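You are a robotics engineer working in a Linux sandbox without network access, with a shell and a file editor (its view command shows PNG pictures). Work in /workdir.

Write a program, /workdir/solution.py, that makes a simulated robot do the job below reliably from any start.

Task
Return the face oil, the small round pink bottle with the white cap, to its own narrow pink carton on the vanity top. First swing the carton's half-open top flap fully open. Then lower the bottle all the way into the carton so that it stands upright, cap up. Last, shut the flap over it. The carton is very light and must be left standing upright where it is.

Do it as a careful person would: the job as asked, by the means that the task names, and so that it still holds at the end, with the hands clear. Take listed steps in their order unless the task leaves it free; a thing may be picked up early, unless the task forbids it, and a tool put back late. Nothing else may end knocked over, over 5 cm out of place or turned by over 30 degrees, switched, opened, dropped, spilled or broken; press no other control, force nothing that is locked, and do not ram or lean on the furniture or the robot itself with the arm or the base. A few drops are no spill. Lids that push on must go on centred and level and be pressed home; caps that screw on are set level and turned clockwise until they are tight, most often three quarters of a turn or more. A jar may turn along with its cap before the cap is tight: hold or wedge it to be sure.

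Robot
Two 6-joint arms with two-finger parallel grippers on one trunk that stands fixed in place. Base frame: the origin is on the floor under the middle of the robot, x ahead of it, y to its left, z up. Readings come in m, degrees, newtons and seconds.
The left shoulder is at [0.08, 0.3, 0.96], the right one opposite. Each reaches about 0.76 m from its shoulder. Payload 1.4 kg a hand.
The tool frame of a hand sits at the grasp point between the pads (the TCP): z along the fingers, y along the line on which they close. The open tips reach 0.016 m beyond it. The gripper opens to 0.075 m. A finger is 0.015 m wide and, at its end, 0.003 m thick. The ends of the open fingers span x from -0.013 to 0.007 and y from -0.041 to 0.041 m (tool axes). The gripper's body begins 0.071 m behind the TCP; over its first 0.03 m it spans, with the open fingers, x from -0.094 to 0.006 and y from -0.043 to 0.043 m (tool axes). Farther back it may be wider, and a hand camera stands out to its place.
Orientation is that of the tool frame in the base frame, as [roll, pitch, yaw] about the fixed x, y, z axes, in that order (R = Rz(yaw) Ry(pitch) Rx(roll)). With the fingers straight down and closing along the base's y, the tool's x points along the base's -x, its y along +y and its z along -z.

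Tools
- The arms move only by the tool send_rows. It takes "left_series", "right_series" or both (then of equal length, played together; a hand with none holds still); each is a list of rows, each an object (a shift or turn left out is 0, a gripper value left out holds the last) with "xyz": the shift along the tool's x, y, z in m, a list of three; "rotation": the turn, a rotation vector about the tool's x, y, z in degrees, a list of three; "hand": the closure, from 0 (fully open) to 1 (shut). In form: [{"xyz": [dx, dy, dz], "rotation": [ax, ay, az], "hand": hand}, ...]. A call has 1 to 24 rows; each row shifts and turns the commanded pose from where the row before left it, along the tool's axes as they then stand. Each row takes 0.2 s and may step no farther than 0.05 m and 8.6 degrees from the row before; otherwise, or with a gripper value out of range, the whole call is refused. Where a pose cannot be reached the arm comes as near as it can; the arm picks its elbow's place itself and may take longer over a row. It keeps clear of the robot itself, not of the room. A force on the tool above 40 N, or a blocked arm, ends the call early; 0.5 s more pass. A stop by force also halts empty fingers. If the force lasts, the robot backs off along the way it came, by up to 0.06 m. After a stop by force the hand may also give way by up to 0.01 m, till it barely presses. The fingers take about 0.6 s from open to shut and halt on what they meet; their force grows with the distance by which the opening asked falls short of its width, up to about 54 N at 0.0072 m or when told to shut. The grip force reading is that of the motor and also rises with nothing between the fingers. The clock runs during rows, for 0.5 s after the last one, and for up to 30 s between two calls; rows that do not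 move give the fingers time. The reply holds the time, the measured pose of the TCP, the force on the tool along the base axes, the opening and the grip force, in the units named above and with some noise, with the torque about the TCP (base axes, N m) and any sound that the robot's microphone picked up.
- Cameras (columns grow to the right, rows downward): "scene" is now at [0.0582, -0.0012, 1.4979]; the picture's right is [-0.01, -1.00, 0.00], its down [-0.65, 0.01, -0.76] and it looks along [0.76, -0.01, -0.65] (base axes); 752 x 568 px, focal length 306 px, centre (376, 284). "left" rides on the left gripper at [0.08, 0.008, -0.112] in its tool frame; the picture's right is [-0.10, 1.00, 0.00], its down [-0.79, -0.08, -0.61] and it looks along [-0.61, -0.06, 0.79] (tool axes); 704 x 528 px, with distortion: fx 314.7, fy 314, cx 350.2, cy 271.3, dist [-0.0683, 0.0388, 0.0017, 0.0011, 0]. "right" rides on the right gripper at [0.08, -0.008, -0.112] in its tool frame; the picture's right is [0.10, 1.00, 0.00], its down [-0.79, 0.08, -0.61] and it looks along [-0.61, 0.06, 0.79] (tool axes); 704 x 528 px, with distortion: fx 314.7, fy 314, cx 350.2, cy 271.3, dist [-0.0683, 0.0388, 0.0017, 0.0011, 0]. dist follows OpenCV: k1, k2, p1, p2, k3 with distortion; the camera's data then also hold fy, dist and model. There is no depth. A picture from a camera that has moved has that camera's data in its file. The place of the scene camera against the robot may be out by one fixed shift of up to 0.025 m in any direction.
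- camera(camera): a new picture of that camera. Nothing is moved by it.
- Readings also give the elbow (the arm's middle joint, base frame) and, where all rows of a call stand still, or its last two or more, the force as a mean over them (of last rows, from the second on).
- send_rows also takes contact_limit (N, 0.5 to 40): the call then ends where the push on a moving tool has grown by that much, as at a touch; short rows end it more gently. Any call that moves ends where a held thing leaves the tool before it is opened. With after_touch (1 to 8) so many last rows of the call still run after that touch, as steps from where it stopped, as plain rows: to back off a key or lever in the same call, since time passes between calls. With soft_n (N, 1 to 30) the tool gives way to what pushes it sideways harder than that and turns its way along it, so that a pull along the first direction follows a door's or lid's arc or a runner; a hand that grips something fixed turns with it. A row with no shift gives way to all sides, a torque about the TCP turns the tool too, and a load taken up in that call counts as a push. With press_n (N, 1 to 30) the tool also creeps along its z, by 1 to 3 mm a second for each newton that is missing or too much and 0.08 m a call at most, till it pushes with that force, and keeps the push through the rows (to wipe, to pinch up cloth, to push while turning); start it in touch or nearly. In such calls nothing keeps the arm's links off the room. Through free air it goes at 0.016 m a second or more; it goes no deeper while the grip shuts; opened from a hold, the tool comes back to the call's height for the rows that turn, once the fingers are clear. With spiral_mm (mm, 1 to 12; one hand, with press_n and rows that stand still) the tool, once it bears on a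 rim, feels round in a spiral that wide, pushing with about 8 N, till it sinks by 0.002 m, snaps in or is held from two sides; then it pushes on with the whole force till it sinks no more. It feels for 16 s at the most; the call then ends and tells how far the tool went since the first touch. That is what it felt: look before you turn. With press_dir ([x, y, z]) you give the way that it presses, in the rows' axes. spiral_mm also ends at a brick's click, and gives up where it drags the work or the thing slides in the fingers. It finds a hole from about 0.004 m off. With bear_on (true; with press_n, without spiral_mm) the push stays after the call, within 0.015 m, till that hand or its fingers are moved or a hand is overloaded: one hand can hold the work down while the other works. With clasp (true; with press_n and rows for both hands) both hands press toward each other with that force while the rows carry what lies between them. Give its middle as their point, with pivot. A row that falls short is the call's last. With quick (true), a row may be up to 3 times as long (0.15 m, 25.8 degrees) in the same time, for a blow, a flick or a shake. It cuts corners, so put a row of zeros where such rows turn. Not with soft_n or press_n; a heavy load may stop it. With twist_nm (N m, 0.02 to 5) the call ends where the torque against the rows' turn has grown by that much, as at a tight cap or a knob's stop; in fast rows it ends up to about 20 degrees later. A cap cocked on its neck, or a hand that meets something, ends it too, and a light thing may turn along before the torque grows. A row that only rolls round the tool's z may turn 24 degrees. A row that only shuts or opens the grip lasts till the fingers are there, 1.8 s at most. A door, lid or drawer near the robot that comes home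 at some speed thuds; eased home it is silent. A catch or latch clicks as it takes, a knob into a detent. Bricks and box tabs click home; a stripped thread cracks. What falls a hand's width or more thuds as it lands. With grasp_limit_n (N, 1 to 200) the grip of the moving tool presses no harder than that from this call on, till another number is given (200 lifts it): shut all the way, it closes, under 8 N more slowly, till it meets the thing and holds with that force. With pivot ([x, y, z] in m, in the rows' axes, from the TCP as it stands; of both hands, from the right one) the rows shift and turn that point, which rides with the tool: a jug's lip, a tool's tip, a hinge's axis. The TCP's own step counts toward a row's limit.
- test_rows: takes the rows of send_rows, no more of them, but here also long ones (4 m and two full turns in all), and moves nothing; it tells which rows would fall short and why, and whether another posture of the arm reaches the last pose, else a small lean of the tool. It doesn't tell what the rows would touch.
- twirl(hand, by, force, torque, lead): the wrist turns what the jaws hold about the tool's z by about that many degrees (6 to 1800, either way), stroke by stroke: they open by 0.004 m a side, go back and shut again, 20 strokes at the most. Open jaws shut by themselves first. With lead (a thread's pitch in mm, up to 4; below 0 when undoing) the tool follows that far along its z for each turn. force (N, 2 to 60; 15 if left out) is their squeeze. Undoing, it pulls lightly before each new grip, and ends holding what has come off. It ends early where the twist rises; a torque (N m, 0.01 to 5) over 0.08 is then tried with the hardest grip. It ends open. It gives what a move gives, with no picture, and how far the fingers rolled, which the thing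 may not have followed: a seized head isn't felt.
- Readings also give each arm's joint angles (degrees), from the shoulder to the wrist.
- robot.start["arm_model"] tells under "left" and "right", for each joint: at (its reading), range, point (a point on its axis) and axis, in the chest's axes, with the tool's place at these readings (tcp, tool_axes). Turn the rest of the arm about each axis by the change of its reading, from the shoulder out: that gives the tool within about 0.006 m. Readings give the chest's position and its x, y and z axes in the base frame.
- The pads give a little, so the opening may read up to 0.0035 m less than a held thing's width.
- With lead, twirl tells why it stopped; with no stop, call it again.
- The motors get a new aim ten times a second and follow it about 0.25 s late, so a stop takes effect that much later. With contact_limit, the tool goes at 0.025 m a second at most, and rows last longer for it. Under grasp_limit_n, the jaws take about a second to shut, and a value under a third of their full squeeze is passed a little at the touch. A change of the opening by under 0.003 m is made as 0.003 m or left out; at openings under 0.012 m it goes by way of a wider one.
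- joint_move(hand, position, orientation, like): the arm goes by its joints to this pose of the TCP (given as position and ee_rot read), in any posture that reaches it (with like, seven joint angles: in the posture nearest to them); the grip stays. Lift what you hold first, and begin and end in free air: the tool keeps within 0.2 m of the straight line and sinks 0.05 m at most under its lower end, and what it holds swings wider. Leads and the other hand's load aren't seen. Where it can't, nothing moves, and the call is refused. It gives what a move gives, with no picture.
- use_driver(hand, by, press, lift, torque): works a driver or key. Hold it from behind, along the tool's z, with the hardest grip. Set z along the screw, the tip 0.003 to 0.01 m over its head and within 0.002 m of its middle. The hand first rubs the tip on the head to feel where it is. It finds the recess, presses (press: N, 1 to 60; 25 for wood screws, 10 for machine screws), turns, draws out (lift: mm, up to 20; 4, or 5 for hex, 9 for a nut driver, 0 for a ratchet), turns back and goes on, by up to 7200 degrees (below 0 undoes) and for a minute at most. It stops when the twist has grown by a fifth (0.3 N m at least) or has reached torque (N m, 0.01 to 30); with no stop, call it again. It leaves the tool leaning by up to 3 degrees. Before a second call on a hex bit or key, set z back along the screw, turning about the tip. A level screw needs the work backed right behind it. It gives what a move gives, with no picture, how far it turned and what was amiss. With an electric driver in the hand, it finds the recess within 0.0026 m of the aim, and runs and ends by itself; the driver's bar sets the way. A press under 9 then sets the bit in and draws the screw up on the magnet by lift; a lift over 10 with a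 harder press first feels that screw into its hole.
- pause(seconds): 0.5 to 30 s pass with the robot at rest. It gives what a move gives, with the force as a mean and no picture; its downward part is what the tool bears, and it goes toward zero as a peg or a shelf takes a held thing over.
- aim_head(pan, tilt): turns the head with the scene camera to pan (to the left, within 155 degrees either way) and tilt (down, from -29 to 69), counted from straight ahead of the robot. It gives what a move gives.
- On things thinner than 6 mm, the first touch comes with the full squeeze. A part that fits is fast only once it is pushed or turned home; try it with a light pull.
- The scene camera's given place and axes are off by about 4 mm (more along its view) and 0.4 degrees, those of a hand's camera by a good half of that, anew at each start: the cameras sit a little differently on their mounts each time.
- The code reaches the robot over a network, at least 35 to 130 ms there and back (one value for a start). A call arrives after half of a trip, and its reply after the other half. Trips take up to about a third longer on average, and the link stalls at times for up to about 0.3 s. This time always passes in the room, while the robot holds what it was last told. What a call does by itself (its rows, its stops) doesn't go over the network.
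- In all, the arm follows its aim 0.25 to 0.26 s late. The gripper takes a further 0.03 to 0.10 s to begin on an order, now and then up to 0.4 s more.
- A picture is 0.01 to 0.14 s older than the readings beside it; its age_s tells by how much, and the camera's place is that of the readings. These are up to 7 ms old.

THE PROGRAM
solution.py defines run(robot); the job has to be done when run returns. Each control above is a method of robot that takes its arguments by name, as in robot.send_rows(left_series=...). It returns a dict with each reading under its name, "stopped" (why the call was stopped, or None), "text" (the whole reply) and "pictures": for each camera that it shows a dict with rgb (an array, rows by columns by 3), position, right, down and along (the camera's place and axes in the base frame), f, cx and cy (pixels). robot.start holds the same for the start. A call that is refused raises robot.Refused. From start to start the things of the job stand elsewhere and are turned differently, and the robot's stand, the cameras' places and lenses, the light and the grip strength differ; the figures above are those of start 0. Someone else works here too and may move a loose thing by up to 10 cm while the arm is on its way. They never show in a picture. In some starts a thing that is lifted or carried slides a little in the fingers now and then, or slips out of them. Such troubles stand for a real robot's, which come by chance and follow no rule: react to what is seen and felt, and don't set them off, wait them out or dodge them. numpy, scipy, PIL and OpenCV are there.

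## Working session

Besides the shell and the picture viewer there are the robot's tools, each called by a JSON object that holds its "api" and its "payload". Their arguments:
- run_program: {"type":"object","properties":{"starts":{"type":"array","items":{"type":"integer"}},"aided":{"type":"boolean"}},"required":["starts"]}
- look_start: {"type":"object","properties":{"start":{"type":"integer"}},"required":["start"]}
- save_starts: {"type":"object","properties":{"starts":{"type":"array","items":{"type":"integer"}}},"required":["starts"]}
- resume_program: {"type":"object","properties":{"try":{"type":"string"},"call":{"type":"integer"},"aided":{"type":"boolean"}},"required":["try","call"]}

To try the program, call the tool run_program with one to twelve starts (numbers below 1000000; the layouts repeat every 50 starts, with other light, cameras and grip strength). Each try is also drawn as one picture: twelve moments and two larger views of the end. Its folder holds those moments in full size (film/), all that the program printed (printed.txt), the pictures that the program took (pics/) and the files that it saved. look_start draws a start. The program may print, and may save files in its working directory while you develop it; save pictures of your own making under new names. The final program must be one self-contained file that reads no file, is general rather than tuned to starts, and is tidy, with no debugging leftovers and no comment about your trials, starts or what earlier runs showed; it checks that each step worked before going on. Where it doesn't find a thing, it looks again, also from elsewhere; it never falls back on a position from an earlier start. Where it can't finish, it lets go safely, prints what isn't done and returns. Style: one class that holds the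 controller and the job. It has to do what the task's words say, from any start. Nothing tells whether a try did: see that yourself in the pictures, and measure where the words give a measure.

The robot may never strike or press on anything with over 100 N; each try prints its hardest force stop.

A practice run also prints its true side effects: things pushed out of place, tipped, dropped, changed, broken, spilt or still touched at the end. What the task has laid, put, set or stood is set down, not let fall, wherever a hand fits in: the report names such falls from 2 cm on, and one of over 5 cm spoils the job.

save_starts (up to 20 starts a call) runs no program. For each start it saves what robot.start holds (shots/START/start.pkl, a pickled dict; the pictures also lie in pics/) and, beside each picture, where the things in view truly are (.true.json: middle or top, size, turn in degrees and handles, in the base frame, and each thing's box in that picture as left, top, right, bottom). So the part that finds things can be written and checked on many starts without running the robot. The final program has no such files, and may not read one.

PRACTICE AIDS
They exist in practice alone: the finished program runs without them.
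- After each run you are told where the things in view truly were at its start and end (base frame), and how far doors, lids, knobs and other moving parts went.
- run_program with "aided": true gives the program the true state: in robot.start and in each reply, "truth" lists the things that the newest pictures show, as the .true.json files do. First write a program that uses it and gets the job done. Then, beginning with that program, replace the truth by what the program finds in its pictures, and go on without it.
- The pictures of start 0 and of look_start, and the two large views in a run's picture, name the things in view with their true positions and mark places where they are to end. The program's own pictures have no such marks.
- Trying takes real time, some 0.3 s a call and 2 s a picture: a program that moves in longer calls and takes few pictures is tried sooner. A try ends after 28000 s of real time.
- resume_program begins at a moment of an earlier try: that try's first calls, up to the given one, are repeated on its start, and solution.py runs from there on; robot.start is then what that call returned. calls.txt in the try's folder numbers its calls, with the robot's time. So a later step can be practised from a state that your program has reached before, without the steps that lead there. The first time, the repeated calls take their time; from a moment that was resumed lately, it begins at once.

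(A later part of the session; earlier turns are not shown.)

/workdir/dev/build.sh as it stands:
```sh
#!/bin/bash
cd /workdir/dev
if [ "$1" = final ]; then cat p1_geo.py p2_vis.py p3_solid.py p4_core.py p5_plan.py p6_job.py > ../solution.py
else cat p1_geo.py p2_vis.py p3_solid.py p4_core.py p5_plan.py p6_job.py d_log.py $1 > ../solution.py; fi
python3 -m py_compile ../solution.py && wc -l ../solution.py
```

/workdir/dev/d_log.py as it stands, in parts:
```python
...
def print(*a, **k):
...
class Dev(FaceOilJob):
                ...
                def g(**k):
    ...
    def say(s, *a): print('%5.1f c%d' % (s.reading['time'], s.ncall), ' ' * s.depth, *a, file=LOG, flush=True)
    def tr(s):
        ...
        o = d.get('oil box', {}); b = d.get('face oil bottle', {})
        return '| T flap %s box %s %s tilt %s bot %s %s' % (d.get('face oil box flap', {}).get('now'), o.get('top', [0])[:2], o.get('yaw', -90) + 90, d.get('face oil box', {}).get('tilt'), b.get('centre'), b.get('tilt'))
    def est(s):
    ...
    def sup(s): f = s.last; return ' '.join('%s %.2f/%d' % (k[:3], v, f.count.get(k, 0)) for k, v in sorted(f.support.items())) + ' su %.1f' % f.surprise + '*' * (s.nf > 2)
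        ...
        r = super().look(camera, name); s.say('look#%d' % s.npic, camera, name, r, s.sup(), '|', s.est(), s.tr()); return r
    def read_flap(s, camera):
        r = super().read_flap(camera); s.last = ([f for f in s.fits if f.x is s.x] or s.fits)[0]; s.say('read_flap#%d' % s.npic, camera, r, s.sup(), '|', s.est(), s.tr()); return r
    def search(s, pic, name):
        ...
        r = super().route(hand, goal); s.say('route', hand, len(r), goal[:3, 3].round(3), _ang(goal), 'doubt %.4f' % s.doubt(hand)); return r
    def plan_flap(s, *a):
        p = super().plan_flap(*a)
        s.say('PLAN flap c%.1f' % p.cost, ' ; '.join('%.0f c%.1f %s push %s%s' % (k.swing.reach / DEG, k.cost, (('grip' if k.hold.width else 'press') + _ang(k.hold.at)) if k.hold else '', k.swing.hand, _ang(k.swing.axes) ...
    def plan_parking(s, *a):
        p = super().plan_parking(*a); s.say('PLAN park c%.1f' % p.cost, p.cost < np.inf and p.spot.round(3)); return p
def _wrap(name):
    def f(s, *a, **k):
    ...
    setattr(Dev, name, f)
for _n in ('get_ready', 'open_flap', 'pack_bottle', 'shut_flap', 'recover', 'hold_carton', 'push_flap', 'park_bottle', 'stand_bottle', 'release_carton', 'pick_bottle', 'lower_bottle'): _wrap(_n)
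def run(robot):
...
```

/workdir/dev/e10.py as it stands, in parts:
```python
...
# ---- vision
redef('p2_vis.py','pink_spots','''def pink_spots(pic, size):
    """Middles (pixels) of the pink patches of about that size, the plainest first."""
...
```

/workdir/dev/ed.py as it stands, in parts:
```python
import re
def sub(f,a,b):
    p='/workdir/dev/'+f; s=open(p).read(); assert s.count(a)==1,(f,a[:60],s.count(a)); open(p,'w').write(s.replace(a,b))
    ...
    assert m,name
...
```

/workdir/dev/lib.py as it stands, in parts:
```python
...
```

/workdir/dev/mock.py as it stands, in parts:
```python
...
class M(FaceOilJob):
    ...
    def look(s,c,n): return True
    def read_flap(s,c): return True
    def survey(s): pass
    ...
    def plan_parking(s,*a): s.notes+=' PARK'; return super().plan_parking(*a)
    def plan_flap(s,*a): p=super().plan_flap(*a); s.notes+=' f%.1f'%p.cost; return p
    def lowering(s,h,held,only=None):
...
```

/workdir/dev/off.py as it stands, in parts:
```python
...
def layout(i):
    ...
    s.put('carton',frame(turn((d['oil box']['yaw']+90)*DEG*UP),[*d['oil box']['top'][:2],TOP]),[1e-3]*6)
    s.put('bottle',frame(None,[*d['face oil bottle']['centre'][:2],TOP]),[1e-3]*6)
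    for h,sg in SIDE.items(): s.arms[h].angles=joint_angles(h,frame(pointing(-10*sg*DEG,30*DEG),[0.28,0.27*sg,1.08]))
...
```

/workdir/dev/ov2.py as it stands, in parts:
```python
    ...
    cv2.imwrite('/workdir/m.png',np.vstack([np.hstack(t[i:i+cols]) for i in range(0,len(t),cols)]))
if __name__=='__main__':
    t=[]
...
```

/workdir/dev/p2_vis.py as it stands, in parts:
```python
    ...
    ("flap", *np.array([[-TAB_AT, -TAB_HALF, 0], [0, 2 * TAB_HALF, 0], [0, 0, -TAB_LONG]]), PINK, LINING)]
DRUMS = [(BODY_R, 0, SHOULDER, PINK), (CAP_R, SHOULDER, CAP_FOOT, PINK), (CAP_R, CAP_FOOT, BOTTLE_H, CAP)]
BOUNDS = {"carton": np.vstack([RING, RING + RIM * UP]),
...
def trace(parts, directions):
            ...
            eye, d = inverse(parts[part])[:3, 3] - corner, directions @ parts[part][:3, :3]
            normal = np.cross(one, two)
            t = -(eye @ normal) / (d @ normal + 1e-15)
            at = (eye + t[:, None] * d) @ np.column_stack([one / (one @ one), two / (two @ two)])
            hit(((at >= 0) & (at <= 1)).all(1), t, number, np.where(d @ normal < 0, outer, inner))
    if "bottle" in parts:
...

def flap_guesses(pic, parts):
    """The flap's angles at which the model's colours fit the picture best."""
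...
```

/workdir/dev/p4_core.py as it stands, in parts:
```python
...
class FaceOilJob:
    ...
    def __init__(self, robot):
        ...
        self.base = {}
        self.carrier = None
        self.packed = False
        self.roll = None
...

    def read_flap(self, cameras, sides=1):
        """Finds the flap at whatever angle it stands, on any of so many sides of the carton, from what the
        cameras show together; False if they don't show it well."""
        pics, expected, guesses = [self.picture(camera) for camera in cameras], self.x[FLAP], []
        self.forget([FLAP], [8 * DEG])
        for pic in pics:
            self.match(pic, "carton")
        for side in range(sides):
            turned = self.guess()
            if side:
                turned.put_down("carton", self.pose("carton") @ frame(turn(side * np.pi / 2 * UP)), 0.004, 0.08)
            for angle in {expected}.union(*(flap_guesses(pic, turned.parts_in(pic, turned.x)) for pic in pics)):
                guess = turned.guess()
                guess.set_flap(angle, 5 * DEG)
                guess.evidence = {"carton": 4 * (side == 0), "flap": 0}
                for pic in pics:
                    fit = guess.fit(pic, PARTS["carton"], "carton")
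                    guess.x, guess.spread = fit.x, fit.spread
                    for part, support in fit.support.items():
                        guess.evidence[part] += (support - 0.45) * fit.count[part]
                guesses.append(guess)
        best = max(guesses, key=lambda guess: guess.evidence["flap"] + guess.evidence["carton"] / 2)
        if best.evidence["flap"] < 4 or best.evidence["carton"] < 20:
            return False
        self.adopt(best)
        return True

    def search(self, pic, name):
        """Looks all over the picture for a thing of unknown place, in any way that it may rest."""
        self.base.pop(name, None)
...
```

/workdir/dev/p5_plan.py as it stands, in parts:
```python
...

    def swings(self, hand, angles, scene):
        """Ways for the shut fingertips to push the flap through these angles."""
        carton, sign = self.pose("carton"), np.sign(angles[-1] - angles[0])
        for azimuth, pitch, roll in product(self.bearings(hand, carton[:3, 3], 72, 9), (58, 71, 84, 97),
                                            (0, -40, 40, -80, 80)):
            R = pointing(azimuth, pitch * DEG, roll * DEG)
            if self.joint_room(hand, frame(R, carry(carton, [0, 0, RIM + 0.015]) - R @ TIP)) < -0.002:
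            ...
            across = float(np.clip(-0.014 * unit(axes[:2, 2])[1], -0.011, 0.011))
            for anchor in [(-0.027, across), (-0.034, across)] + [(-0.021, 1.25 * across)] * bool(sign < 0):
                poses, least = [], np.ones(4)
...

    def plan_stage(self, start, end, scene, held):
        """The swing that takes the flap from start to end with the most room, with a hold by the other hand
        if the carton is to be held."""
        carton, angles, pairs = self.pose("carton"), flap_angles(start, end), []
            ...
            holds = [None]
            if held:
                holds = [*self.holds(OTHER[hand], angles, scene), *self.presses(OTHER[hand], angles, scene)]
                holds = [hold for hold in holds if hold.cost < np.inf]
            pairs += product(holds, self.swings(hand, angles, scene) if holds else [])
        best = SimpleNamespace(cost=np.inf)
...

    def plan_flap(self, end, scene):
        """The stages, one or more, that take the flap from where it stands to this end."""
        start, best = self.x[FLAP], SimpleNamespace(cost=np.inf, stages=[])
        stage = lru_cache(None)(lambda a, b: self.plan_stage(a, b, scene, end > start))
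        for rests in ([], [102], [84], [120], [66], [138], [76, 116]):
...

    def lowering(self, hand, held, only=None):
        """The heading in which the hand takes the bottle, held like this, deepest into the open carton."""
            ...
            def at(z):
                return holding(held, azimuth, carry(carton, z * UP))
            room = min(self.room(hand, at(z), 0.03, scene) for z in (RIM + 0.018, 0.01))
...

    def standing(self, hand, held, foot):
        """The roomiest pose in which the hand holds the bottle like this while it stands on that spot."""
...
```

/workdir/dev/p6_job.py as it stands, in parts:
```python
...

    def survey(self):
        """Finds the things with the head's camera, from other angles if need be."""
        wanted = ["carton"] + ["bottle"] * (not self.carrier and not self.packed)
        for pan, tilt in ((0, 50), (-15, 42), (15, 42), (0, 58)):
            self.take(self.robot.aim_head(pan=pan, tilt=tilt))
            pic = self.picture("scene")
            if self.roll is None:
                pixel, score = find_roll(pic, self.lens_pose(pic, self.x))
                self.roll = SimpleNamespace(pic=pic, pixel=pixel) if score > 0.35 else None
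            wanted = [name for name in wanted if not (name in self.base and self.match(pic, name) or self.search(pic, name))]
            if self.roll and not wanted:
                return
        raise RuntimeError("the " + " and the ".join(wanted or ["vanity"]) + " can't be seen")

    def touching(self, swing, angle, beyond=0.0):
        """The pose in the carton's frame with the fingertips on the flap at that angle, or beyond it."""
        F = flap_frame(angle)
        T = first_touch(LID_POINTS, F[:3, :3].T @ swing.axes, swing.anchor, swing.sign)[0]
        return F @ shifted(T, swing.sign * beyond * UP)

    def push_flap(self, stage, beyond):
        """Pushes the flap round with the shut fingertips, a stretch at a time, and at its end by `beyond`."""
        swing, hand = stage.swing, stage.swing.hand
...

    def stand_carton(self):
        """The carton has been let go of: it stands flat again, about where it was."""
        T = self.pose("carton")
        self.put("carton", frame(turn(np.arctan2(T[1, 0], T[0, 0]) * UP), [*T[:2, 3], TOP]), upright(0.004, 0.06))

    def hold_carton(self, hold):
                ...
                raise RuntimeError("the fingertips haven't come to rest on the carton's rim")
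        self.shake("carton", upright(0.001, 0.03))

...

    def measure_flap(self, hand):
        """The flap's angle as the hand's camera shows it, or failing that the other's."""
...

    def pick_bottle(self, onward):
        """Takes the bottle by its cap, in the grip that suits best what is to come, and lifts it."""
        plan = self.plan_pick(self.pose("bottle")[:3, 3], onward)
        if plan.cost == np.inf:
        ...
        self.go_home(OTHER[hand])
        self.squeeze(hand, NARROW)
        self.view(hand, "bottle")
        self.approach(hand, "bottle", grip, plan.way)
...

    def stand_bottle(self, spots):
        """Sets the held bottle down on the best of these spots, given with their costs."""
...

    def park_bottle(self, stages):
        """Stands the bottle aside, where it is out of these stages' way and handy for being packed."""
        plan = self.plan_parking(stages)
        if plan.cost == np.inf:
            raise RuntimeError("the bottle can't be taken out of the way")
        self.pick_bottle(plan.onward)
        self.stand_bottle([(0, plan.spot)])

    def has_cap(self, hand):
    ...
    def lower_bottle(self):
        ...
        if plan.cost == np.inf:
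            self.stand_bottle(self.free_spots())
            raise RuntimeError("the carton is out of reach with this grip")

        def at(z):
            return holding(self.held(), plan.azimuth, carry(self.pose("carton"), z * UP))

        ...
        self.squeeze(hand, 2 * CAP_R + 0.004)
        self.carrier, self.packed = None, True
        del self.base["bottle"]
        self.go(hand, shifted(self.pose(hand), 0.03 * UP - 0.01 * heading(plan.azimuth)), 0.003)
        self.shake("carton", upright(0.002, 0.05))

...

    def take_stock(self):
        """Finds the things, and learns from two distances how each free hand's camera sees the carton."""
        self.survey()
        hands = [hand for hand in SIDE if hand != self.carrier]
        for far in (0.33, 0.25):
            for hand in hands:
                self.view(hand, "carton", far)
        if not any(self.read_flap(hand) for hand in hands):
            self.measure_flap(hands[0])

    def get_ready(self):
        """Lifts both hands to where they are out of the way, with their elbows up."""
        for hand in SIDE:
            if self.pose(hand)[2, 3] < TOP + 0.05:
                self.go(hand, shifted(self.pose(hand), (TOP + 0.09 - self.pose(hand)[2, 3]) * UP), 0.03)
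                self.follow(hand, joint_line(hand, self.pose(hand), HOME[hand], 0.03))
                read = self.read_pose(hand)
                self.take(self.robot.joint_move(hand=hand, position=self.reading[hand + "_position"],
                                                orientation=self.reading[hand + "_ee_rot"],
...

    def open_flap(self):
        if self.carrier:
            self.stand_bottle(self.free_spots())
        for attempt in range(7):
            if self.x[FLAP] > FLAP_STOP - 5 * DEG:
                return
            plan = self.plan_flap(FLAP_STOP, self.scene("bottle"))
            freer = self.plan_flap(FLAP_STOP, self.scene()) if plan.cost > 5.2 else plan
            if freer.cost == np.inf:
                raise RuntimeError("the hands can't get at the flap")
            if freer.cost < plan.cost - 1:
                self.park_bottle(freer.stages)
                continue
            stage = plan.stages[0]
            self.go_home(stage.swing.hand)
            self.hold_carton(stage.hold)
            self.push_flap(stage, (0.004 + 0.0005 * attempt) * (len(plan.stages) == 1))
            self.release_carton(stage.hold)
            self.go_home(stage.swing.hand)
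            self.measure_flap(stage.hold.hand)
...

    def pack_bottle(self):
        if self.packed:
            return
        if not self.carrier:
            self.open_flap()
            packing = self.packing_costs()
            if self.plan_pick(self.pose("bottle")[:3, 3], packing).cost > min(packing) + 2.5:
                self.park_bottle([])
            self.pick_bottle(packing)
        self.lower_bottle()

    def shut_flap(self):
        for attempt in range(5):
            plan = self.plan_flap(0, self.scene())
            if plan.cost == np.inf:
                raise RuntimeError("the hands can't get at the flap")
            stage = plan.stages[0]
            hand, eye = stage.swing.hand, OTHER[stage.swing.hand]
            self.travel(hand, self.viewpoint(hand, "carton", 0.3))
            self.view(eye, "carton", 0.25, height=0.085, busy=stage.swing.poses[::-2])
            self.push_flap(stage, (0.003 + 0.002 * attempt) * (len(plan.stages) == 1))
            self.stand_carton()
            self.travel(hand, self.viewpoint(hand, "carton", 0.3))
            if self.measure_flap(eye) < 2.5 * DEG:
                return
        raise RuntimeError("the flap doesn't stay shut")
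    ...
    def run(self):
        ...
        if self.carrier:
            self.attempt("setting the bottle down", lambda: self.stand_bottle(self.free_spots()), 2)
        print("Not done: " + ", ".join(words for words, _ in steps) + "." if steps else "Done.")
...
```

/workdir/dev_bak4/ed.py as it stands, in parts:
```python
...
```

```bash
cd /workdir/dev; cat > e11.py <<'E'
from ed import *
P='p5_plan.py'; J='p6_job.py'
redef(P,'way_in','''    def way_in(self, hand, T, opening, scene, slopes, up=UP):
        """The roomiest of the straight ways that lead to T from behind and above, as a vector back from T."""
        back = -unit(T[:3, 2] - (T[:3, 2] @ up) * up)
        ways = [np.cos(slope * DEG) * back + np.sin(slope * DEG) * up for slope in slopes]
        rooms = [min(self.room(hand, shifted(T, far * way), opening, scene) + 0.004 - 0.1 * far
                     for far in (0.01, 0.022, 0.04)) for way in ways]
        return ways[np.argmax(rooms)], max(rooms)
''')
sub(P,'''    def swings(self, hand, angles, scene):
        """Ways for the shut fingertips to push the flap through these angles."""
        carton, sign = self.pose("carton"), np.sign(angles[-1] - angles[0])
        for azimuth, pitch, roll in product(self.bearings(hand, carton[:3, 3], 72, 9), (58, 71, 84, 97),
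                                            (0, -40, 40, -80, 80)):
''','''    def swings(self, hand, angles, scene, fine):
        """Ways for the shut fingertips to push the flap through these angles, from a coarse or a fine choice."""
        carton, sign = self.pose("carton"), np.sign(angles[-1] - angles[0])
        pitches, rolls = ((66, 76, 84, 91, 97), range(-96, 97, 24)) if fine else ((58, 71, 84, 97), range(-80, 81, 40))
        for azimuth, pitch, roll in product(self.bearings(hand, carton[:3, 3], 72, 6 if fine else 9), pitches, rolls):
''')
sub(P,'''[(-0.027, across), (-0.034, across)] + [(-0.021, 1.25 * across)] * bool(sign < 0):''',
      '''[(-0.027, across), (-0.034, across), (-0.021, 1.25 * across), (-0.027, 1.3 * across)
                           ][:4 if fine else 2 if sign > 0 else 3]:''')
sub(P,'def plan_stage(self, start, end, scene, held):','def plan_stage(self, start, end, scene, fine):')
sub(P,'''with a hold by the other hand
        if the carton is to be held."""''','''and for opening it, the other
        hand's hold on the empty carton."""''')
sub(P,'            if held:\n','            if end > start:\n')
sub(P,'self.swings(hand, angles, scene) if holds','self.swings(hand, angles, scene, fine) if holds')
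sub(P,'def plan_flap(self, end, scene):','def plan_stages(self, end, scene, fine):')
sub(P,'self.plan_stage(a, b, scene, end > start))','self.plan_stage(a, b, scene, fine))')
sub(P,'''    def lowering(self''','''    def plan_flap(self, end):
        """The stages for taking the flap to this end, and whether the bottle has to make way for them."""
        for fine in (False, True):
            plan = self.plan_stages(end, self.scene("bottle"), fine)
            freer = self.plan_stages(end, self.scene(), fine) if plan.cost > 5.2 and "bottle" in self.base else plan
            if freer.cost < np.inf:
                return (freer.stages, True) if freer.cost < plan.cost - 1 else (plan.stages, False)
        raise RuntimeError("the hands can't get at the flap")

    def lowering(self''')
sub(P,'holding(held, azimuth, carry(carton, z * UP))','holding(held, azimuth, frame(None, carry(carton, z * UP)))')
s=open(P).read(); s=s[:s.index('    def standing(self')]+'''    def grasping(self, hand, held, rest):
        """The roomiest pose in which the hand holds the bottle like this while it stands or lies at rest."""
        scene, best = self.scene("carton"), SimpleNamespace(cost=np.inf)
        if stands(rest):
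            rest = frame(None, rest[:3, 3])
            opening, slopes, azimuths = 0.05, (30, 50, 70), self.bearings(hand, rest[:3, 3], 72, 12)
        else:
            scene[0] = (*scene[0][:2], 0.001)
            opening, slopes, azimuths = 0.036, (0, 30), np.arange(-35, 36, 7) * DEG
        for azimuth in azimuths:
            T = holding(held, azimuth, rest)
            room = self.joint_room(hand, shifted(T, 0.035 * UP))
            room = min(room, self.room(hand, T, opening, scene)) if room > 0 else room
            if penalty(room) < best.cost:
                way, on_way = self.way_in(hand, T, opening, scene, slopes, rest[:3, 2])
                plan = SimpleNamespace(cost=penalty(room, on_way), hand=hand, pose=T, way=way, opening=opening,
                                       azimuth=azimuth, rest=rest)
                best = min(best, plan, key=cost_of)
        return best

    def best_grasp(self, options):
        """The cheapest grasping among options of (further cost, hand, grip, pose at rest)."""
        best = SimpleNamespace(cost=np.inf)
        for cost, *option in sorted(options, key=lambda option: option[0]):
            if cost < best.cost:
                plan = self.grasping(*option)
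                plan.cost += cost
                best = min(best, plan, key=cost_of)
        return best

    def plan_pick(self, rest, grips):
        return self.best_grasp((*grip, rest) for grip in grips)

    def packing_grips(self):
        """The GRIPS, each with what it costs to lower the bottle by it."""
        return [(self.lowering(*grip).cost, *grip) for grip in GRIPS]

    def free_places(self, rests, stages=()):
        """Poses at rest for the bottle with their costs, by their room from the things and the arms in these stages."""
        scene, carton = self.scene("carton"), self.pose("carton")
        for stage in stages:
            poses = [(stage.hold.hand, carton @ stage.hold.at, stage.hold.way, OPEN)]
            poses += [(stage.swing.hand, T, stage.way, 0) for T in stage.swing.poses]
            scene += [(*body, 0.005) for hand, T, way, opening in poses for far in (0, 0.05)
                      for body in arm_bodies(hand, shifted(T, far * way), opening)]
        places = [(penalty(*[room_between([(BOTTLE, shifted(T, lift * UP))], some) / 3 - 0.004
                             for lift, some in ((0.06, scene[:1]), (0, scene[1:]))]) + (not stands(T)), T)
                  for T in (shifted(rest, spot) for spot in carry(scene[0][1], SPOTS) for rest in rests)]
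        return sorted((place for place in places if place[0] < np.inf), key=lambda place: place[0])

    def plan_parking(self, stages):
        """The grips and the place for setting the bottle down out of these stages' way, handy for being packed."""
        now, packing, best = self.pose("bottle"), self.packing_grips(), SimpleNamespace(cost=np.inf)
        grips, rests = (GRIPS, RESTS["bottle"][:1]) if stands(now) else (GRIPS + ODD_GRIPS, RESTS["bottle"][::2])
        picks = [(self.grasping(*grip, now).cost, *grip) for grip in grips]
        least = min(grip[0] for grip in packing)
        for crowding, rest in self.free_places(rests, stages):
            onward = [(self.grasping(hand, held, rest).cost + abs(np.arccos(-held[2, 2]) - 0.9), cost, hand, held)
                      for cost, hand, held in picks if 2 * crowding + cost + least < best.cost]
            cost = 2 * crowding + min((second + first for second, first, _, _ in onward), default=np.inf)
            if cost + least < best.cost:
                plan = SimpleNamespace(cost=cost + self.plan_pick(rest, packing).cost, rest=rest,
                                       grips=[(second, hand, held) for second, _, hand, held in onward])
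                best = min(best, plan, key=cost_of)
        return best

'''
open(P,'w').write(s)

redef(J,'survey','''    def survey(self):
        """Finds the vanity and the carton with the head's camera, from other angles or by the hands' if need be."""
        for pan, tilt in ((0, 50), (-15, 42), (15, 42), (0, 58)):
            self.take(self.robot.aim_head(pan=pan, tilt=tilt))
            if self.roll is None:
                pic = self.picture("scene")
                pixel, score = find_roll(pic, self.lens_pose(pic, self.x))
                self.roll = SimpleNamespace(pic=pic, pixel=pixel) if score > 0.35 else None
            if self.roll and self.find("scene", "carton"):
                return
        if not (self.roll and any(self.find(hand, "carton") for hand in SIDE)):
            raise RuntimeError("the carton can't be seen")

    def find_bottle(self):
        """Makes sure from close by where the bottle is and how it rests; else looks all round for it."""
        for far in (0.27, 0.36, 0.22):
            for hand in SIDE if far < 0.3 else reversed(SIDE):
                self.travel(hand, self.viewpoint(hand, "bottle" if "bottle" in self.base else "carton", far))
                if self.find(hand, "bottle"):
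                    return
        raise RuntimeError("the bottle can't be seen")
''')
redef(J,'stand_carton','''    def stand_carton(self):
        """The carton has been let go of: it stands flat again, about where it was."""
        self.put_down("carton", self.pose("carton"), 0.004, 0.06)
''')
sub(J,'self.shake("carton", upright(0.001, 0.03))','self.nudge("carton", 0.001, 0.03)')
sub(J,'self.shake("carton", upright(0.002, 0.05))','self.nudge("carton", 0.002, 0.05)')
redef(J,'measure_flap','''    def measure_flap(self, sides=1):
        """The flap's angle as the cameras of the free hands show it."""
        hands = [hand for hand in SIDE if hand != self.carrier]
        for far in (0.25, 0.31, 0.21):
            for hand in hands:
                self.travel(hand, self.viewpoint(hand, "carton", far, 0.085))
            if self.read_flap(hands, sides):
                return self.x[FLAP]
        raise RuntimeError("the flap can't be made out")
''')
sub(J,'def pick_bottle(self, onward):','def pick_bottle(self, grips):')
sub(J,'self.plan_pick(self.pose("bottle")[:3, 3], onward)','self.plan_pick(self.pose("bottle"), grips)')
sub(J,'''        self.squeeze(hand, NARROW)
        self.view(hand, "bottle")''','''        self.squeeze(hand, plan.opening)
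        self.view(hand, "bottle")''')
redef(J,'stand_bottle','''    def set_bottle_down(self, places=None):
        """Sets the held bottle down at the best of these places, given with their costs, or wherever it is free."""
        hand = self.carrier
        places = places or self.free_places(RESTS["bottle"][::2])
        plan = self.best_grasp((cost, hand, self.held(), rest) for cost, rest in places)
        if plan.cost == np.inf:
            raise RuntimeError("no free place for the bottle is within reach")
        self.travel(hand, shifted(plan.pose, 0.02 * UP))
        for height in (0.008, 0.003, -0.002):
            self.check_grip(hand)
            self.go(hand, holding(self.held(), plan.azimuth, shifted(plan.rest, height * UP)), 0.002, free=height > 0)
        self.squeeze(hand, 2 * CAP_R + 0.006)
        self.hand_over(None)
        self.put_down("bottle", self.pose("bottle"), 0.002, 0.02)
        self.squeeze(hand, plan.opening)
        self.go(hand, shifted(self.pose(hand), 0.04 * plan.way), 0.004)
        self.confirm("bottle", hand, "scene")
        self.go_home(hand)
''')
redef(J,'park_bottle','''    def park_bottle(self, stages):
        """Sets the bottle down where it is out of these stages' way and handy for being packed."""
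        plan = self.plan_parking(stages)
        if plan.cost == np.inf:
            raise RuntimeError("the bottle can't be moved to a handy place")
        self.pick_bottle(plan.grips)
        self.set_bottle_down([(0, plan.rest)])
''')
sub(J,'''            self.stand_bottle(self.free_spots())
            raise''','''            self.set_bottle_down()
            raise''')
sub(J,'holding(self.held(), plan.azimuth, carry(self.pose("carton"), z * UP))','holding(self.held(), plan.azimuth, frame(None, carry(self.pose("carton"), z * UP)))')
sub(J,'''        self.carrier, self.packed = None, True
''','''        self.carrier = None
''')
sub(J,'''        self.nudge("carton", 0.002, 0.05)
''','''        self.nudge("carton", 0.002, 0.05)
        self.travel(hand, self.viewpoint(hand, "carton", 0.3))
        self.packed = self.cap_in_carton() is not False
        if not self.packed:
            raise RuntimeError("the bottle isn't seen in the carton")
''')
redef(J,'take_stock','''    def take_stock(self):
        """Finds the things, and learns from two distances how each free hand's camera sees the carton."""
        self.survey()
        if not self.carrier and not self.packed:
            self.find("scene", "bottle")
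        for hand in SIDE:
            if hand != self.carrier:
                self.travel(hand, self.viewpoint(hand, "carton", 0.33))
                if not self.find(hand, "carton"):
                    raise RuntimeError("the carton isn't where it was")
        wide = self.measure_flap(4) > 100 * DEG
        if not self.carrier and not self.packed:
            self.packed = bool(wide and self.cap_in_carton())
            if self.packed:
                self.base.pop("bottle", None)
            else:
                self.find_bottle()
''')
redef(J,'open_flap','''    def open_flap(self):
        for attempt in range(7):
            if self.x[FLAP] > FLAP_STOP - 5 * DEG:
                return
            if self.carrier:
                self.set_bottle_down()
            stages, crowded = self.plan_flap(FLAP_STOP)
            if crowded:
                self.park_bottle(stages)
                continue
            stage = stages[0]
            self.go_home(stage.swing.hand)
            self.hold_carton(stage.hold)
            self.push_flap(stage, (0.004 + 0.0005 * attempt) * (len(stages) == 1))
            self.release_carton(stage.hold)
            self.go_home(stage.swing.hand)
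            self.measure_flap()
        raise RuntimeError("the flap doesn't stay open")
''')
redef(J,'pack_bottle','''    def pack_bottle(self):
        if self.packed:
            return
        self.open_flap()
        if not self.carrier:
            grips = self.packing_grips()
            if self.plan_pick(self.pose("bottle"), grips).cost > min(grip[0] for grip in grips) + 2.5:
                self.park_bottle([])
            self.pick_bottle(grips)
        self.lower_bottle()
''')
redef(J,'shut_flap','''    def shut_flap(self):
        for attempt in range(5):
            if self.x[FLAP] < 2.5 * DEG:
                return
            stages, _ = self.plan_flap(0)
            hand, eye = stages[0].swing.hand, OTHER[stages[0].swing.hand]
            self.travel(hand, self.viewpoint(hand, "carton", 0.3))
            self.view(eye, "carton", 0.25, height=0.085, busy=stages[0].swing.poses[::-2])
            self.push_flap(stages[0], (0.003 + 0.002 * attempt) * (len(stages) == 1))
            self.stand_carton()
            self.travel(hand, self.viewpoint(hand, "carton", 0.3))
            self.measure_flap()
        raise RuntimeError("the flap doesn't stay shut")
''')
sub(J,'lambda: self.stand_bottle(self.free_spots()), 2)','self.set_bottle_down, 2)')
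D='d_log.py'
sub(D,'''    def read_flap(s, camera):
        r = super().read_flap(camera); s.last = ([f for f in s.fits if f.x is s.x] or s.fits)[0]; s.say('read_flap#%d' % s.npic, camera, r, s.sup(), '|', s.est(), s.tr()); return r''',
'''    def adopt(s, g): super().adopt(g); s.ev = {k: round(v) for k, v in getattr(g, 'evidence', {}).items()}
    def read_flap(s, *a):
        s.ev = None; r = super().read_flap(*a); s.say('read_flap#%d' % s.npic, r, s.ev, '|', s.est(), s.tr()); return r
    def find(s, camera, name):
        r = super().find(camera, name); s.say('find#%d' % s.npic, camera, name, r, '|', s.est(), s.tr()); return r
    def cap_in_carton(s):
        r = super().cap_in_carton(); s.say('cap#%d' % s.npic, r); return r''')
sub(D,'''    def plan_flap(s, *a):
        p = super().plan_flap(*a)''','''    def plan_stages(s, *a):
        p = super().plan_stages(*a)''')
sub(D,"p.spot.round(3)","(p.rest[:3, 3].round(3), p.rest[:3, 2].round(2))")
sub(D,"'stand_bottle'","'set_bottle_down', 'find_bottle'")
sub('mock.py','def read_flap(s,c): return True','def read_flap(s,*a): return True\n    def find(s,c,n): return True\n    def cap_in_carton(s): return s.carrier is None and "bottle" not in s.base')
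sub('mock.py','def plan_flap(s,*a): p=super().plan_flap(*a)','def plan_stages(s,*a): p=super().plan_stages(*a)')
E
python3 e11.py && ./build.sh && grep -n "upright(\|NARROW\|free_spots\|stand_bottle" p*.py; tail -3 p4_core.py; head -3 p5_plan.py; timeout 300 python3 mock.py 0 36 19 46
```

```text
1759 ../solution.py
    def squeeze(self, hand, opening, **options):
        self.take(self.robot.send_rows(**{hand + "_series": [{"hand": float(np.clip(1 - opening / OPEN, 0, 1))}]}, **options))

    # ------------------------------------------------------------ planning

    def scene(self, *names):
  0 ok n65 jr10.4 room10.0(open) f2.4 drop13 f1.5 12s
 36 ok n65 jr10.4 room4.9(shut) f2.9 drop13 f3.2 10s
 19 ok n98 jr9.8 room9.9(open) finf f3.7 PARK f3.7 f1.2 drop16 f1.4 60s
 46 ok n79 jr10.4 room1.6(open) finf f5.7 PARK f5.7 f5.7 drop15 f1.4 159s
```

```bash
cd /workdir/dev; ./build.sh; grep -n "    def " p4_core.py p5_plan.py p6_job.py | awk '{print $3}' | cut -d'(' -f1 | tr '\n' ' '; ls ../runs | tr '\n' ' '
```

```text
1759 ../solution.py
__init__ forget shake put put_down nudge guess adopt set_flap hand_over read_pose opening pose doubt apart lens_pose parts_in free_entries picture check_seat fit match look confirm read_flap search find cap_in_carton take send follow go lean miss settle squeeze scene bodies held joint_room room bearings way_in way_out crowding route stray free viewpoint swings holds presses plan_stage plan_stages plan_flap lowering at grasping best_grasp plan_pick packing_grips free_places plan_parking travel withdraw go_home view approach survey find_bottle touching push_flap stand_carton hold_carton release_carton measure_flap pick_bottle set_bottle_down park_bottle has_cap check_grip lower_bottle at aside take_stock get_ready open_flap pack_bottle shut_flap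 draw_back recover attempt run 002_start1 005_start0 006_start0 007_start0 007_start1 007_start19 007_start5 008_start0 009_start0 010_start0 011_start0 011_start107 011_start53 012_start0 012_start50 013_start0 014_start0 014_start24 015_start24 016_start24 017_start24 018_start24 018_start3 019_start1 019_start12 019_start20 019_start26 019_start33 019_start44 019_start47 019_start8 020_start51 020_start69 020_start77 020_start78 020_start86 020_start90 020_start96 020_start97 021_start69 022_start69 022_start97 023_start69 024_start0 024_start3 024_start5 
```

```bash
cd /workdir/dev; cat > t18.py <<'E'
# two-camera flap reading on logged pairs
from ov2 import *
from multiprocessing import Pool
def full(run,n):
    s,pic,e=state(run,n); s0,p0,_=state(run,1); s.setbacks=0; s.packed=False
    s.roll=SimpleNamespace(pic=p0,pixel=find_roll(p0,s0.lens_pose(p0,s0.x))[0]); return s,pic,e
def one(a):
    run,n,m=a; s,pic,e=full(run,m); p1=state(run,n)[1]
    P={p1.camera:p1,pic.camera:pic}; s.picture=lambda c:P[c]; ev={}
    def adopt(g): FaceOilJob.adopt(s,g); ev.update({k:round(v) for k,v in g.evidence.items()})
    s.adopt=adopt; out=''
    g0=s.guess()
    for q in (0,1,2):
        FaceOilJob.adopt(s,g0.guess()); ev.clear(); t=time.time()
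        if q: s.put_down('carton',s.pose('carton')@frame(turn(q*np.pi/2*UP)),.004,.06)
        r=s.read_flap(list(P),4); C=s.pose('carton'); T=e['truth']
        out+=' | %s fl %.0f/%.0f yaw%+.0f %s'%(r,s.x[FLAP]/DEG,T['face oil box flap']['now'],wrap(np.arctan2(C[1,0],C[0,0])-(T['oil box']['yaw']+90)*DEG)/DEG,list(ev.values()))
    return '%s %d,%d'%(run,n,m)+out+' %.1fs'%(time.time()-t)
if __name__=='__main__':
    jobs=[(r.split('/')[-1],4,5) for r in sorted(glob.glob('/workdir/runs/020_start*'))]
    with Pool(2) as P:
        for o in P.imap(one,jobs): print(o,flush=True)
E
timeout 500 python3 t18.py
```

```text
020_start51 4,5 | True fl 45/45 yaw+1 [170, 31] | True fl 45/45 yaw+1 [166, 31] | True fl 45/45 yaw+1 [165, 30] 6.3s
020_start69 4,5 | True fl 46/45 yaw-0 [124, 13] | True fl 46/45 yaw-0 [121, 14] | True fl 46/45 yaw-0 [121, 14] 6.4s
020_start77 4,5 | True fl 46/45 yaw-1 [128, 33] | True fl 45/45 yaw+3 [103, 13] | True fl 46/45 yaw-1 [129, 34] 6.4s
020_start78 4,5 | True fl 46/45 yaw+0 [162, 30] | True fl 46/45 yaw+0 [157, 30] | True fl 46/45 yaw+0 [158, 30] 7.4s
020_start86 4,5 | True fl 45/45 yaw-1 [139, 21] | True fl 45/45 yaw-1 [135, 21] | True fl 45/45 yaw-1 [135, 21] 7.4s
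020_start90 4,5 | True fl 45/45 yaw+1 [142, 24] | True fl 45/45 yaw+0 [139, 24] | True fl 45/45 yaw+1 [140, 23] 6.6s
020_start96 4,5 | True fl 45/45 yaw+1 [152, 9] | True fl 0/45 yaw-180 [137, 11] | True fl 45/45 yaw+1 [146, 10] 7.0s
020_start97 4,5 | True fl 46/45 yaw+1 [106, 31] | True fl 46/45 yaw+1 [102, 30] | True fl 46/45 yaw+1 [102, 31] 7.0s
```

```bash
cd /workdir/dev; python3 ov2.py 020_start96:4 020_start96:5 020_start69:4 020_start69:5
```

```text
(no output)
```

View /workdir/m.png

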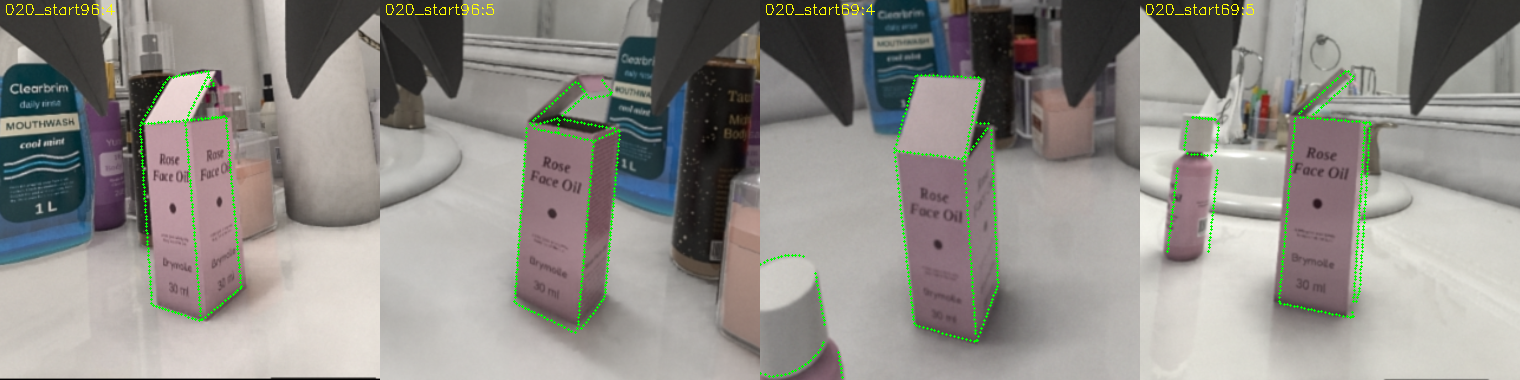

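```bash
cd /workdir/dev; cat > e12.py <<'E'
from ed import *
sub('p2_vis.py','''            normal = np.cross(one, two)
            t =''','''            normal = np.cross(one, two)
            if part == "flap" and parts[part][:3, :3] @ unit(normal) @ parts["carton"][:3, 2] > 0.4:
                inner = DARK
            t =''')
redef('p2_vis.py','flap_guesses','''def flap_colours(pic, parts):
    """For each of the FLAP_ANGLES, how much better the colours fit with the flap there than with none, in flaps."""
    flaps = [parts["carton"] @ flap_frame(angle) for angle in FLAP_ANGLES]
    corners = project(pic, np.vstack([carry(T, BOUNDS["flap"]) for T in flaps]))
    low, high = np.clip(corners.min(0), 0, pic.size - 1), np.clip(corners.max(0), 0, pic.size - 1)
    grid = np.stack(np.meshgrid(*np.linspace(low, high, 70).T), -1)
    maps, free = sample(pic.maps, grid).reshape(-1, 2), sample(pic.hidden, grid).ravel() == 0
    pink, dark = np.minimum(1.5 * maps[:, 0], 1), np.clip(-2 * maps[:, 1] - 1.4, 0, 1)
    fitting = np.array([0.5 - pink, pink - 0.5, 0.5 - pink + dark - 0.3, 0.5 - pink, pink - 0.2]) * free
    directions, bare = rays(pic, grid.reshape(-1, 2)), {name: T for name, T in parts.items() if name != "flap"}
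    scores = np.array([fitting[trace(some, directions)[2], np.arange(len(pink))].mean()
                       for some in [bare] + [dict(bare, flap=T) for T in flaps]])
    return (scores[1:] - scores[0]) * np.prod((high - low) / pic.f * flaps[0][2, 3]) / (2 * HALF_WIDE * FLAP_LONG)


def peaks(values, count):
    return [i for i in np.argsort(-values) if values[i] == values[max(i - 2, 0):i + 3].max()][:count]
''')
sub('p2_vis.py','DRUMS = [','FLAP_ANGLES = np.arange(0, 161, 4) * DEG\nDRUMS = [')
redef('p4_core.py','read_flap','''    def read_flap(self, cameras, sides=1):
        """Finds the flap at whatever angle it stands, on any of so many sides of the carton, from what the
        cameras show together; False if they don't show it well."""
        pics, expected, guesses = [self.picture(camera) for camera in cameras], self.x[FLAP], []
        self.forget([FLAP], [8 * DEG])
        for pic in pics:
            self.match(pic, "carton")
        for side in range(sides):
            turned = self.guess()
            if side:
                turned.put_down("carton", self.pose("carton") @ frame(turn(side * np.pi / 2 * UP)), 0.004, 0.08)
            colours = np.array([flap_colours(pic, turned.parts_in(pic, turned.x)) for pic in pics])
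            for angle in {expected, *FLAP_ANGLES[[i for gains in (*colours, colours.sum(0)) for i in peaks(gains, 2)]]}:
                guess = turned.guess()
                guess.set_flap(angle, 5 * DEG)
                guess.evidence = {"carton": 4 * (side == 0), "flap": 0}
                for pic in pics:
                    fit = guess.fit(pic, PARTS["carton"], "carton")
                    guess.x, guess.spread = fit.x, fit.spread
                    for part, support in fit.support.items():
                        guess.evidence[part] += (support - 0.45) * fit.count[part]
                guess.evidence["flap"] += 15 * np.interp(guess.x[FLAP], FLAP_ANGLES, colours.sum(0))
                guesses.append(guess)
        best = max(guesses, key=lambda guess: guess.evidence["flap"] + guess.evidence["carton"] / 2)
        if best.evidence["flap"] < 6 or best.evidence["carton"] < 20:
            return False
        self.adopt(best)
        return True
''')
E
python3 e12.py; cat > t18.py <<'E'
# two-camera flap reading on logged pairs
from ov2 import *
from multiprocessing import Pool
import re
def full(run,n):
    s,pic,e=state(run,n); s0,p0,_=state(run,1); s.setbacks=0; s.packed=False
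    s.roll=SimpleNamespace(pic=p0,pixel=find_roll(p0,s0.lens_pose(p0,s0.x))[0]); return s,pic,e
def one(a):
    run,n,m,qs=a; s,pic,e=full(run,m); p1=state(run,n)[1]
    P={p1.camera:p1,pic.camera:pic}; s.picture=lambda c:P[c]; G=[]
    if len(P)<2: return 'same cam'
    og=FaceOilJob.guess
    def gg(self): g=og(self); G.append(g); return g
    out=''; g0=s.guess(); FaceOilJob.guess=gg
    for q in qs:
        s.adopt(og(g0)); G.clear(); t=time.time()
        if q: s.put_down('carton',s.pose('carton')@frame(turn(q*np.pi/2*UP)),.004,.06)
        r=s.read_flap(list(P),4); T=e['truth']; yaw=lambda g:wrap(np.arctan2(g.pose('carton')[1,0],g.pose('carton')[0,0])-(T['oil box']['yaw']+90)*DEG)/DEG
        H=[g for g in G if hasattr(g,'evidence')]; sc=lambda g:g.evidence['flap']+g.evidence['carton']/2; b=max(H,key=sc)
        o=max([g for g in H if abs(g.x[FLAP]-b.x[FLAP])>6*DEG or abs(wrap((yaw(g)-yaw(b))*DEG))>.5],key=sc)
        out+=' | %s fl %.0f/%.0f y%+.0f ev%.0f next %.0f y%+.0f by %.0f'%(r,b.x[FLAP]/DEG,T['face oil box flap']['now'],yaw(b),b.evidence['flap'],o.x[FLAP]/DEG,yaw(o),sc(b)-sc(o))
    FaceOilJob.guess=og
    return '%s %d,%d'%(run,n,m)+out+' %.1fs'%(time.time()-t)
if __name__=='__main__':
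    jobs=[(r.split('/')[-1],4,5,(0,1)) for r in sorted(glob.glob('/workdir/runs/020_start*')+glob.glob('/workdir/runs/019_start*'))]
    jobs+=[('020_start86',n,n+1,(0,)) for n in (87,93,99)]
    with Pool(2) as P:
        for o in P.imap(one,jobs): print(o,flush=True)
E
timeout 550 python3 t18.py
```

```text
same cam
same cam
same cam
same cam
same cam
same cam
same cam
same cam
020_start51 4,5 | True fl 45/45 y+1 ev35 next -0 y+1 by 25 | True fl 45/45 y+1 ev35 next -0 y+1 by 25 7.1s
020_start69 4,5 | True fl 46/45 y-0 ev33 next 0 y+179 by 26 | True fl 46/45 y-0 ev33 next 0 y+180 by 26 6.9s
020_start77 4,5 | True fl 46/45 y-1 ev30 next 0 y+179 by 22 | True fl 0/45 y-177 ev15 next 45 y+3 by 3 6.5s
020_start78 4,5 | True fl 46/45 y+0 ev33 next 0 y-180 by 14 | True fl 46/45 y+0 ev35 next 0 y-180 by 13 7.5s
020_start86 4,5 | True fl 45/45 y-1 ev19 next 0 y-0 by 9 | True fl 45/45 y-0 ev19 next 0 y-0 by 10 7.2s
020_start90 4,5 | True fl 45/45 y+1 ev32 next 0 y-179 by 19 | True fl 45/45 y+0 ev31 next 0 y-180 by 15 6.3s
020_start96 4,5 | True fl 46/45 y+1 ev17 next -0 y+1 by 28 | True fl 45/45 y+0 ev17 next 0 y-180 by 13 8.1s
020_start97 4,5 | True fl 46/45 y+1 ev36 next 0 y-179 by 42 | True fl 46/45 y+1 ev34 next 0 y+179 by 43 6.5s
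020_start86 87,88 | True fl 161/160 y-1 ev21 next -0 y-1 by 7 4.8s
020_start86 93,94 | True fl 161/160 y-1 ev15 next 0 y-1 by 11 5.0s
020_start86 99,100 | True fl 161/160 y-1 ev16 next -0 y+179 by 14 5.0s
```

```bash
cd /workdir/dev; python3 - <<'E'
from ed import *
sub('p4_core.py','''                guess.evidence["flap"] += 15''','''                guess.evidence["flap"] *= min(0.5 + guess.x[FLAP] / (40 * DEG), 1)  # a shut flap shares the rim's edges
                guess.evidence["flap"] += 15''')
sub('p6_job.py','self.read_flap(hands, sides)','self.read_flap(hands + ["scene"], sides)')
sub('p6_job.py',"as the cameras of the free hands show it","as the cameras of the free hands and the head show it")
sub('t18.py',"P={p1.camera:p1,pic.camera:pic};","P={p1.camera:p1,pic.camera:pic}; k=max(x['n'] for x in loadrun(run)[0] if x['camera']=='scene' and x['n']<n); P['scene']=state(run,k)[1];")
sub('t18.py',"+glob.glob('/workdir/runs/019_start*')","")
E
timeout 550 python3 t18.py
```

```text
020_start51 4,5 | True fl 45/45 y+1 ev57 next 0 y-179 by 41 | True fl 45/45 y+1 ev58 next 0 y-179 by 40 9.5s
020_start69 4,5 | True fl 46/45 y-0 ev52 next 0 y+179 by 45 | True fl 46/45 y-0 ev51 next 0 y+180 by 44 9.0s
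020_start77 4,5 | True fl 46/45 y-1 ev17 next 1 y+179 by 21 | False fl 0/45 y-177 ev6 next 46 y+3 by 4 10.7s
020_start78 4,5 | True fl 46/45 y+0 ev55 next 0 y-180 by 40 | True fl 46/45 y+0 ev57 next 0 y-180 by 39 10.5s
020_start86 4,5 | True fl 45/45 y-0 ev32 next 0 y-0 by 36 | True fl 45/45 y+0 ev32 next 0 y+0 by 36 11.2s
020_start90 4,5 | True fl 45/45 y+1 ev48 next 0 y-179 by 42 | True fl 45/45 y+0 ev46 next 0 y-180 by 37 10.3s
020_start96 4,5 | True fl 46/45 y+1 ev27 next -0 y+1 by 40 | True fl 45/45 y+1 ev29 next 76 y-179 by 51 10.8s
020_start97 4,5 | True fl 46/45 y+1 ev50 next 0 y-179 by 57 | True fl 46/45 y+1 ev51 next 0 y+180 by 48 9.7s
020_start86 87,88 | True fl 161/160 y-1 ev38 next 130 y-1 by 28 6.9s
020_start86 93,94 | True fl 161/160 y-1 ev33 next 143 y-1 by 25 7.1s
020_start86 99,100 | True fl 162/160 y-1 ev34 next 146 y-1 by 22 6.9s
```

```bash
cd /workdir/dev; ls ../shots | wc -l; cat > t19.py <<'E'
from off import *
from multiprocessing import Pool
import sys
def one(i):
    s=layout(i); C,B=s.pose('carton'),s.pose('bottle'); s.base={}
    for h in SIDE: s.arms[h].angles=joint_angles(h,s.read_pose(h))
    s.robot.camera=lambda camera:{'pictures':s.robot.start['pictures']}
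    pic=s.picture('scene'); s.roll=SimpleNamespace(pic=pic,pixel=find_roll(pic,s.lens_pose(pic,s.x))[0]); t=time.time()
    if not s.search(pic,'carton'): return '%d NO CARTON'%i
    c=s.pose('carton'); y=wrap(np.arctan2(c[1,0],c[0,0])-np.arctan2(C[1,0],C[0,0]))/DEG; d=(c-C)[:2,3]
    if not s.search(pic,'bottle'): return '%d NO BOTTLE'%i
    b=s.pose('bottle'); e=(b-B)[:2,3]-d
    if abs(y)>8 or np.linalg.norm(d)>.035 or not stands(b) or np.linalg.norm(e)>.008: return '%d yaw %.0f d %s stands %s e %s %.1fs'%(i,y,d.round(3),stands(b),e.round(3),time.time()-t)
if __name__=='__main__':
    with Pool(2) as P:
        for o in P.imap(one,sorted(int(d) for d in os.listdir('/workdir/shots'))):
            if o: print(o,flush=True)
E
time timeout 550 python3 t19.py
cat > t20.py <<'E'
from t18 import *
import sys
T=[]
for a in sys.argv[1:]:
    run,n=a.split(':'); s,pic,e=full(run,int(n)); s.carrier=None; s.base.pop('bottle',None)
    s.match(pic,'carton') or s.search(pic,'carton'); t=time.time(); r=s.search(pic,'bottle'); b=e['truth']['face oil bottle']; c=e['truth']['face oil cap']['centre']
    print(a,pic.camera,r,r and (carry(s.pose('bottle'),[0,0,.0425]).round(3),s.pose('bottle')[:3,2].round(2)),'true',b['centre'],unit(np.subtract(c,b['centre'])).round(2),'%.1fs'%(time.time()-t))
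    T.append(tile(s,pic,what='bottle' if r else 'carton'))
sheet(T)
E
python3 - <<'E'
import pickle
for r in ('020_start69','020_start97'):
    L=pickle.load(open(f'/workdir/runs/{r}/log.pkl','rb'))
    print(r,[(e['n'],e['camera'][0]) for e in L if e['truth'].get('face oil bottle',{}).get('tilt',0)>60])
E
```

```text
50
020_start69 [(72, 's'), (73, 's'), (74, 'l'), (75, 'r'), (76, 'l'), (77, 'r'), (78, 'l'), (79, 's'), (80, 's'), (81, 's'), (82, 'l'), (83, 'r'), (84, 'l'), (85, 'r'), (86, 'l'), (87, 's'), (88, 's'), (89, 's'), (90, 's')]
020_start97 [(13, 's'), (14, 's'), (15, 's'), (16, 'l'), (17, 'r'), (18, 'l'), (19, 'r'), (20, 'l'), (21, 'l'), (22, 'l'), (23, 'l'), (24, 'l'), (25, 'r'), (26, 'r'), (27, 'r'), (28, 'r'), (29, 'l'), (30, 'r'), (31, 'l'), (32, 'r'), (33, 's'), (34, 's'), (35, 's'), (36, 'l'), (37, 'r'), (38, 'l'), (39, 'r'), (40, 'l'), (41, 'r'), (42, 'r'), (43, 'r'), (44, 'r'), (45, 'l'), (46, 's'), (47, 'l'), (48, 'l'), (49, 'l'), (50, 'r'), (51, 'l'), (52, 'r'), (53, 'l'), (54, 'r'), (55, 's'), (56, 'l'), (57, 'r'), (58, 'l'), (59, 'r'), (60, 'l'), (61, 's'), (62, 'l'), (63, 'r'), (64, 'l'), (65, 'r'), (66, 'l'), (67, 's'), (68, 'l'), (69, 'r'), (70, 'l'), (71, 'r'), (72, 'l'), (73, 's'), (74, 'l'), (75, 'r'), (76, 'l'), (77, 'r'), (78, 'l'), (79, 'l'), (80, 'l'), (81, 's'), (82, 'r')]
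real	0m29.011s
user	0m55.312s
sys	0m0.845s
```

```bash
cd /workdir/dev; python3 t20.py 020_start69:73 020_start69:74 020_start69:75 020_start69:76 020_start69:81 020_start69:87 020_start97:14 020_start97:16 020_start97:17 020_start97:18 020_start97:34 020_start97:55
```

```text
020_start69:73 scene True (array([0.641, 0.097, 0.895]), array([-0.3 , -0.95, -0.  ])) true [0.64, 0.104, 0.894] [-0.5  -0.86  0.02] 0.4s
020_start69:74 left False False true [0.64, 0.104, 0.894] [-0.29 -0.96  0.  ] 0.9s
020_start69:75 right False False true [0.64, 0.104, 0.894] [-0.29 -0.96  0.  ] 0.7s
020_start69:76 left True (array([0.638, 0.096, 0.895]), array([-0.34, -0.94,  0.  ])) true [0.64, 0.104, 0.894] [-0.29 -0.96  0.  ] 0.9s
020_start69:81 scene True (array([0.638, 0.096, 0.895]), array([-0.32, -0.95, -0.  ])) true [0.64, 0.104, 0.894] [-0.29 -0.96  0.  ] 0.4s
020_start69:87 scene True (array([0.639, 0.096, 0.895]), array([-0.32, -0.95, -0.  ])) true [0.64, 0.104, 0.894] [-0.29 -0.96  0.  ] 0.3s
020_start97:14 scene True (array([0.535, 0.179, 0.895]), array([-0.05,  1.  ,  0.  ])) true [0.537, 0.179, 0.894] [-0.04  1.    0.  ] 0.4s
020_start97:16 left True (array([0.535, 0.179, 0.895]), array([-0.06,  1.  ,  0.  ])) true [0.537, 0.179, 0.894] [-0.04  1.    0.  ] 0.9s
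020_start97:17 right True (array([0.535, 0.178, 0.895]), array([-0.06,  1.  ,  0.  ])) true [0.537, 0.179, 0.894] [-0.04  1.    0.  ] 0.8s
020_start97:18 left True (array([0.536, 0.172, 0.895]), array([ 0.06, -1.  ,  0.  ])) true [0.537, 0.179, 0.894] [-0.04  1.    0.  ] 0.8s
020_start97:34 scene True (array([0.536, 0.181, 0.895]), array([-0.04,  1.  ,  0.  ])) true [0.537, 0.179, 0.894] [-0.04  1.    0.  ] 0.4s
020_start97:55 scene True (array([0.535, 0.182, 0.895]), array([-0.06,  1.  , -0.  ])) true [0.537, 0.179, 0.894] [-0.04  1.    0.  ] 0.4s
```

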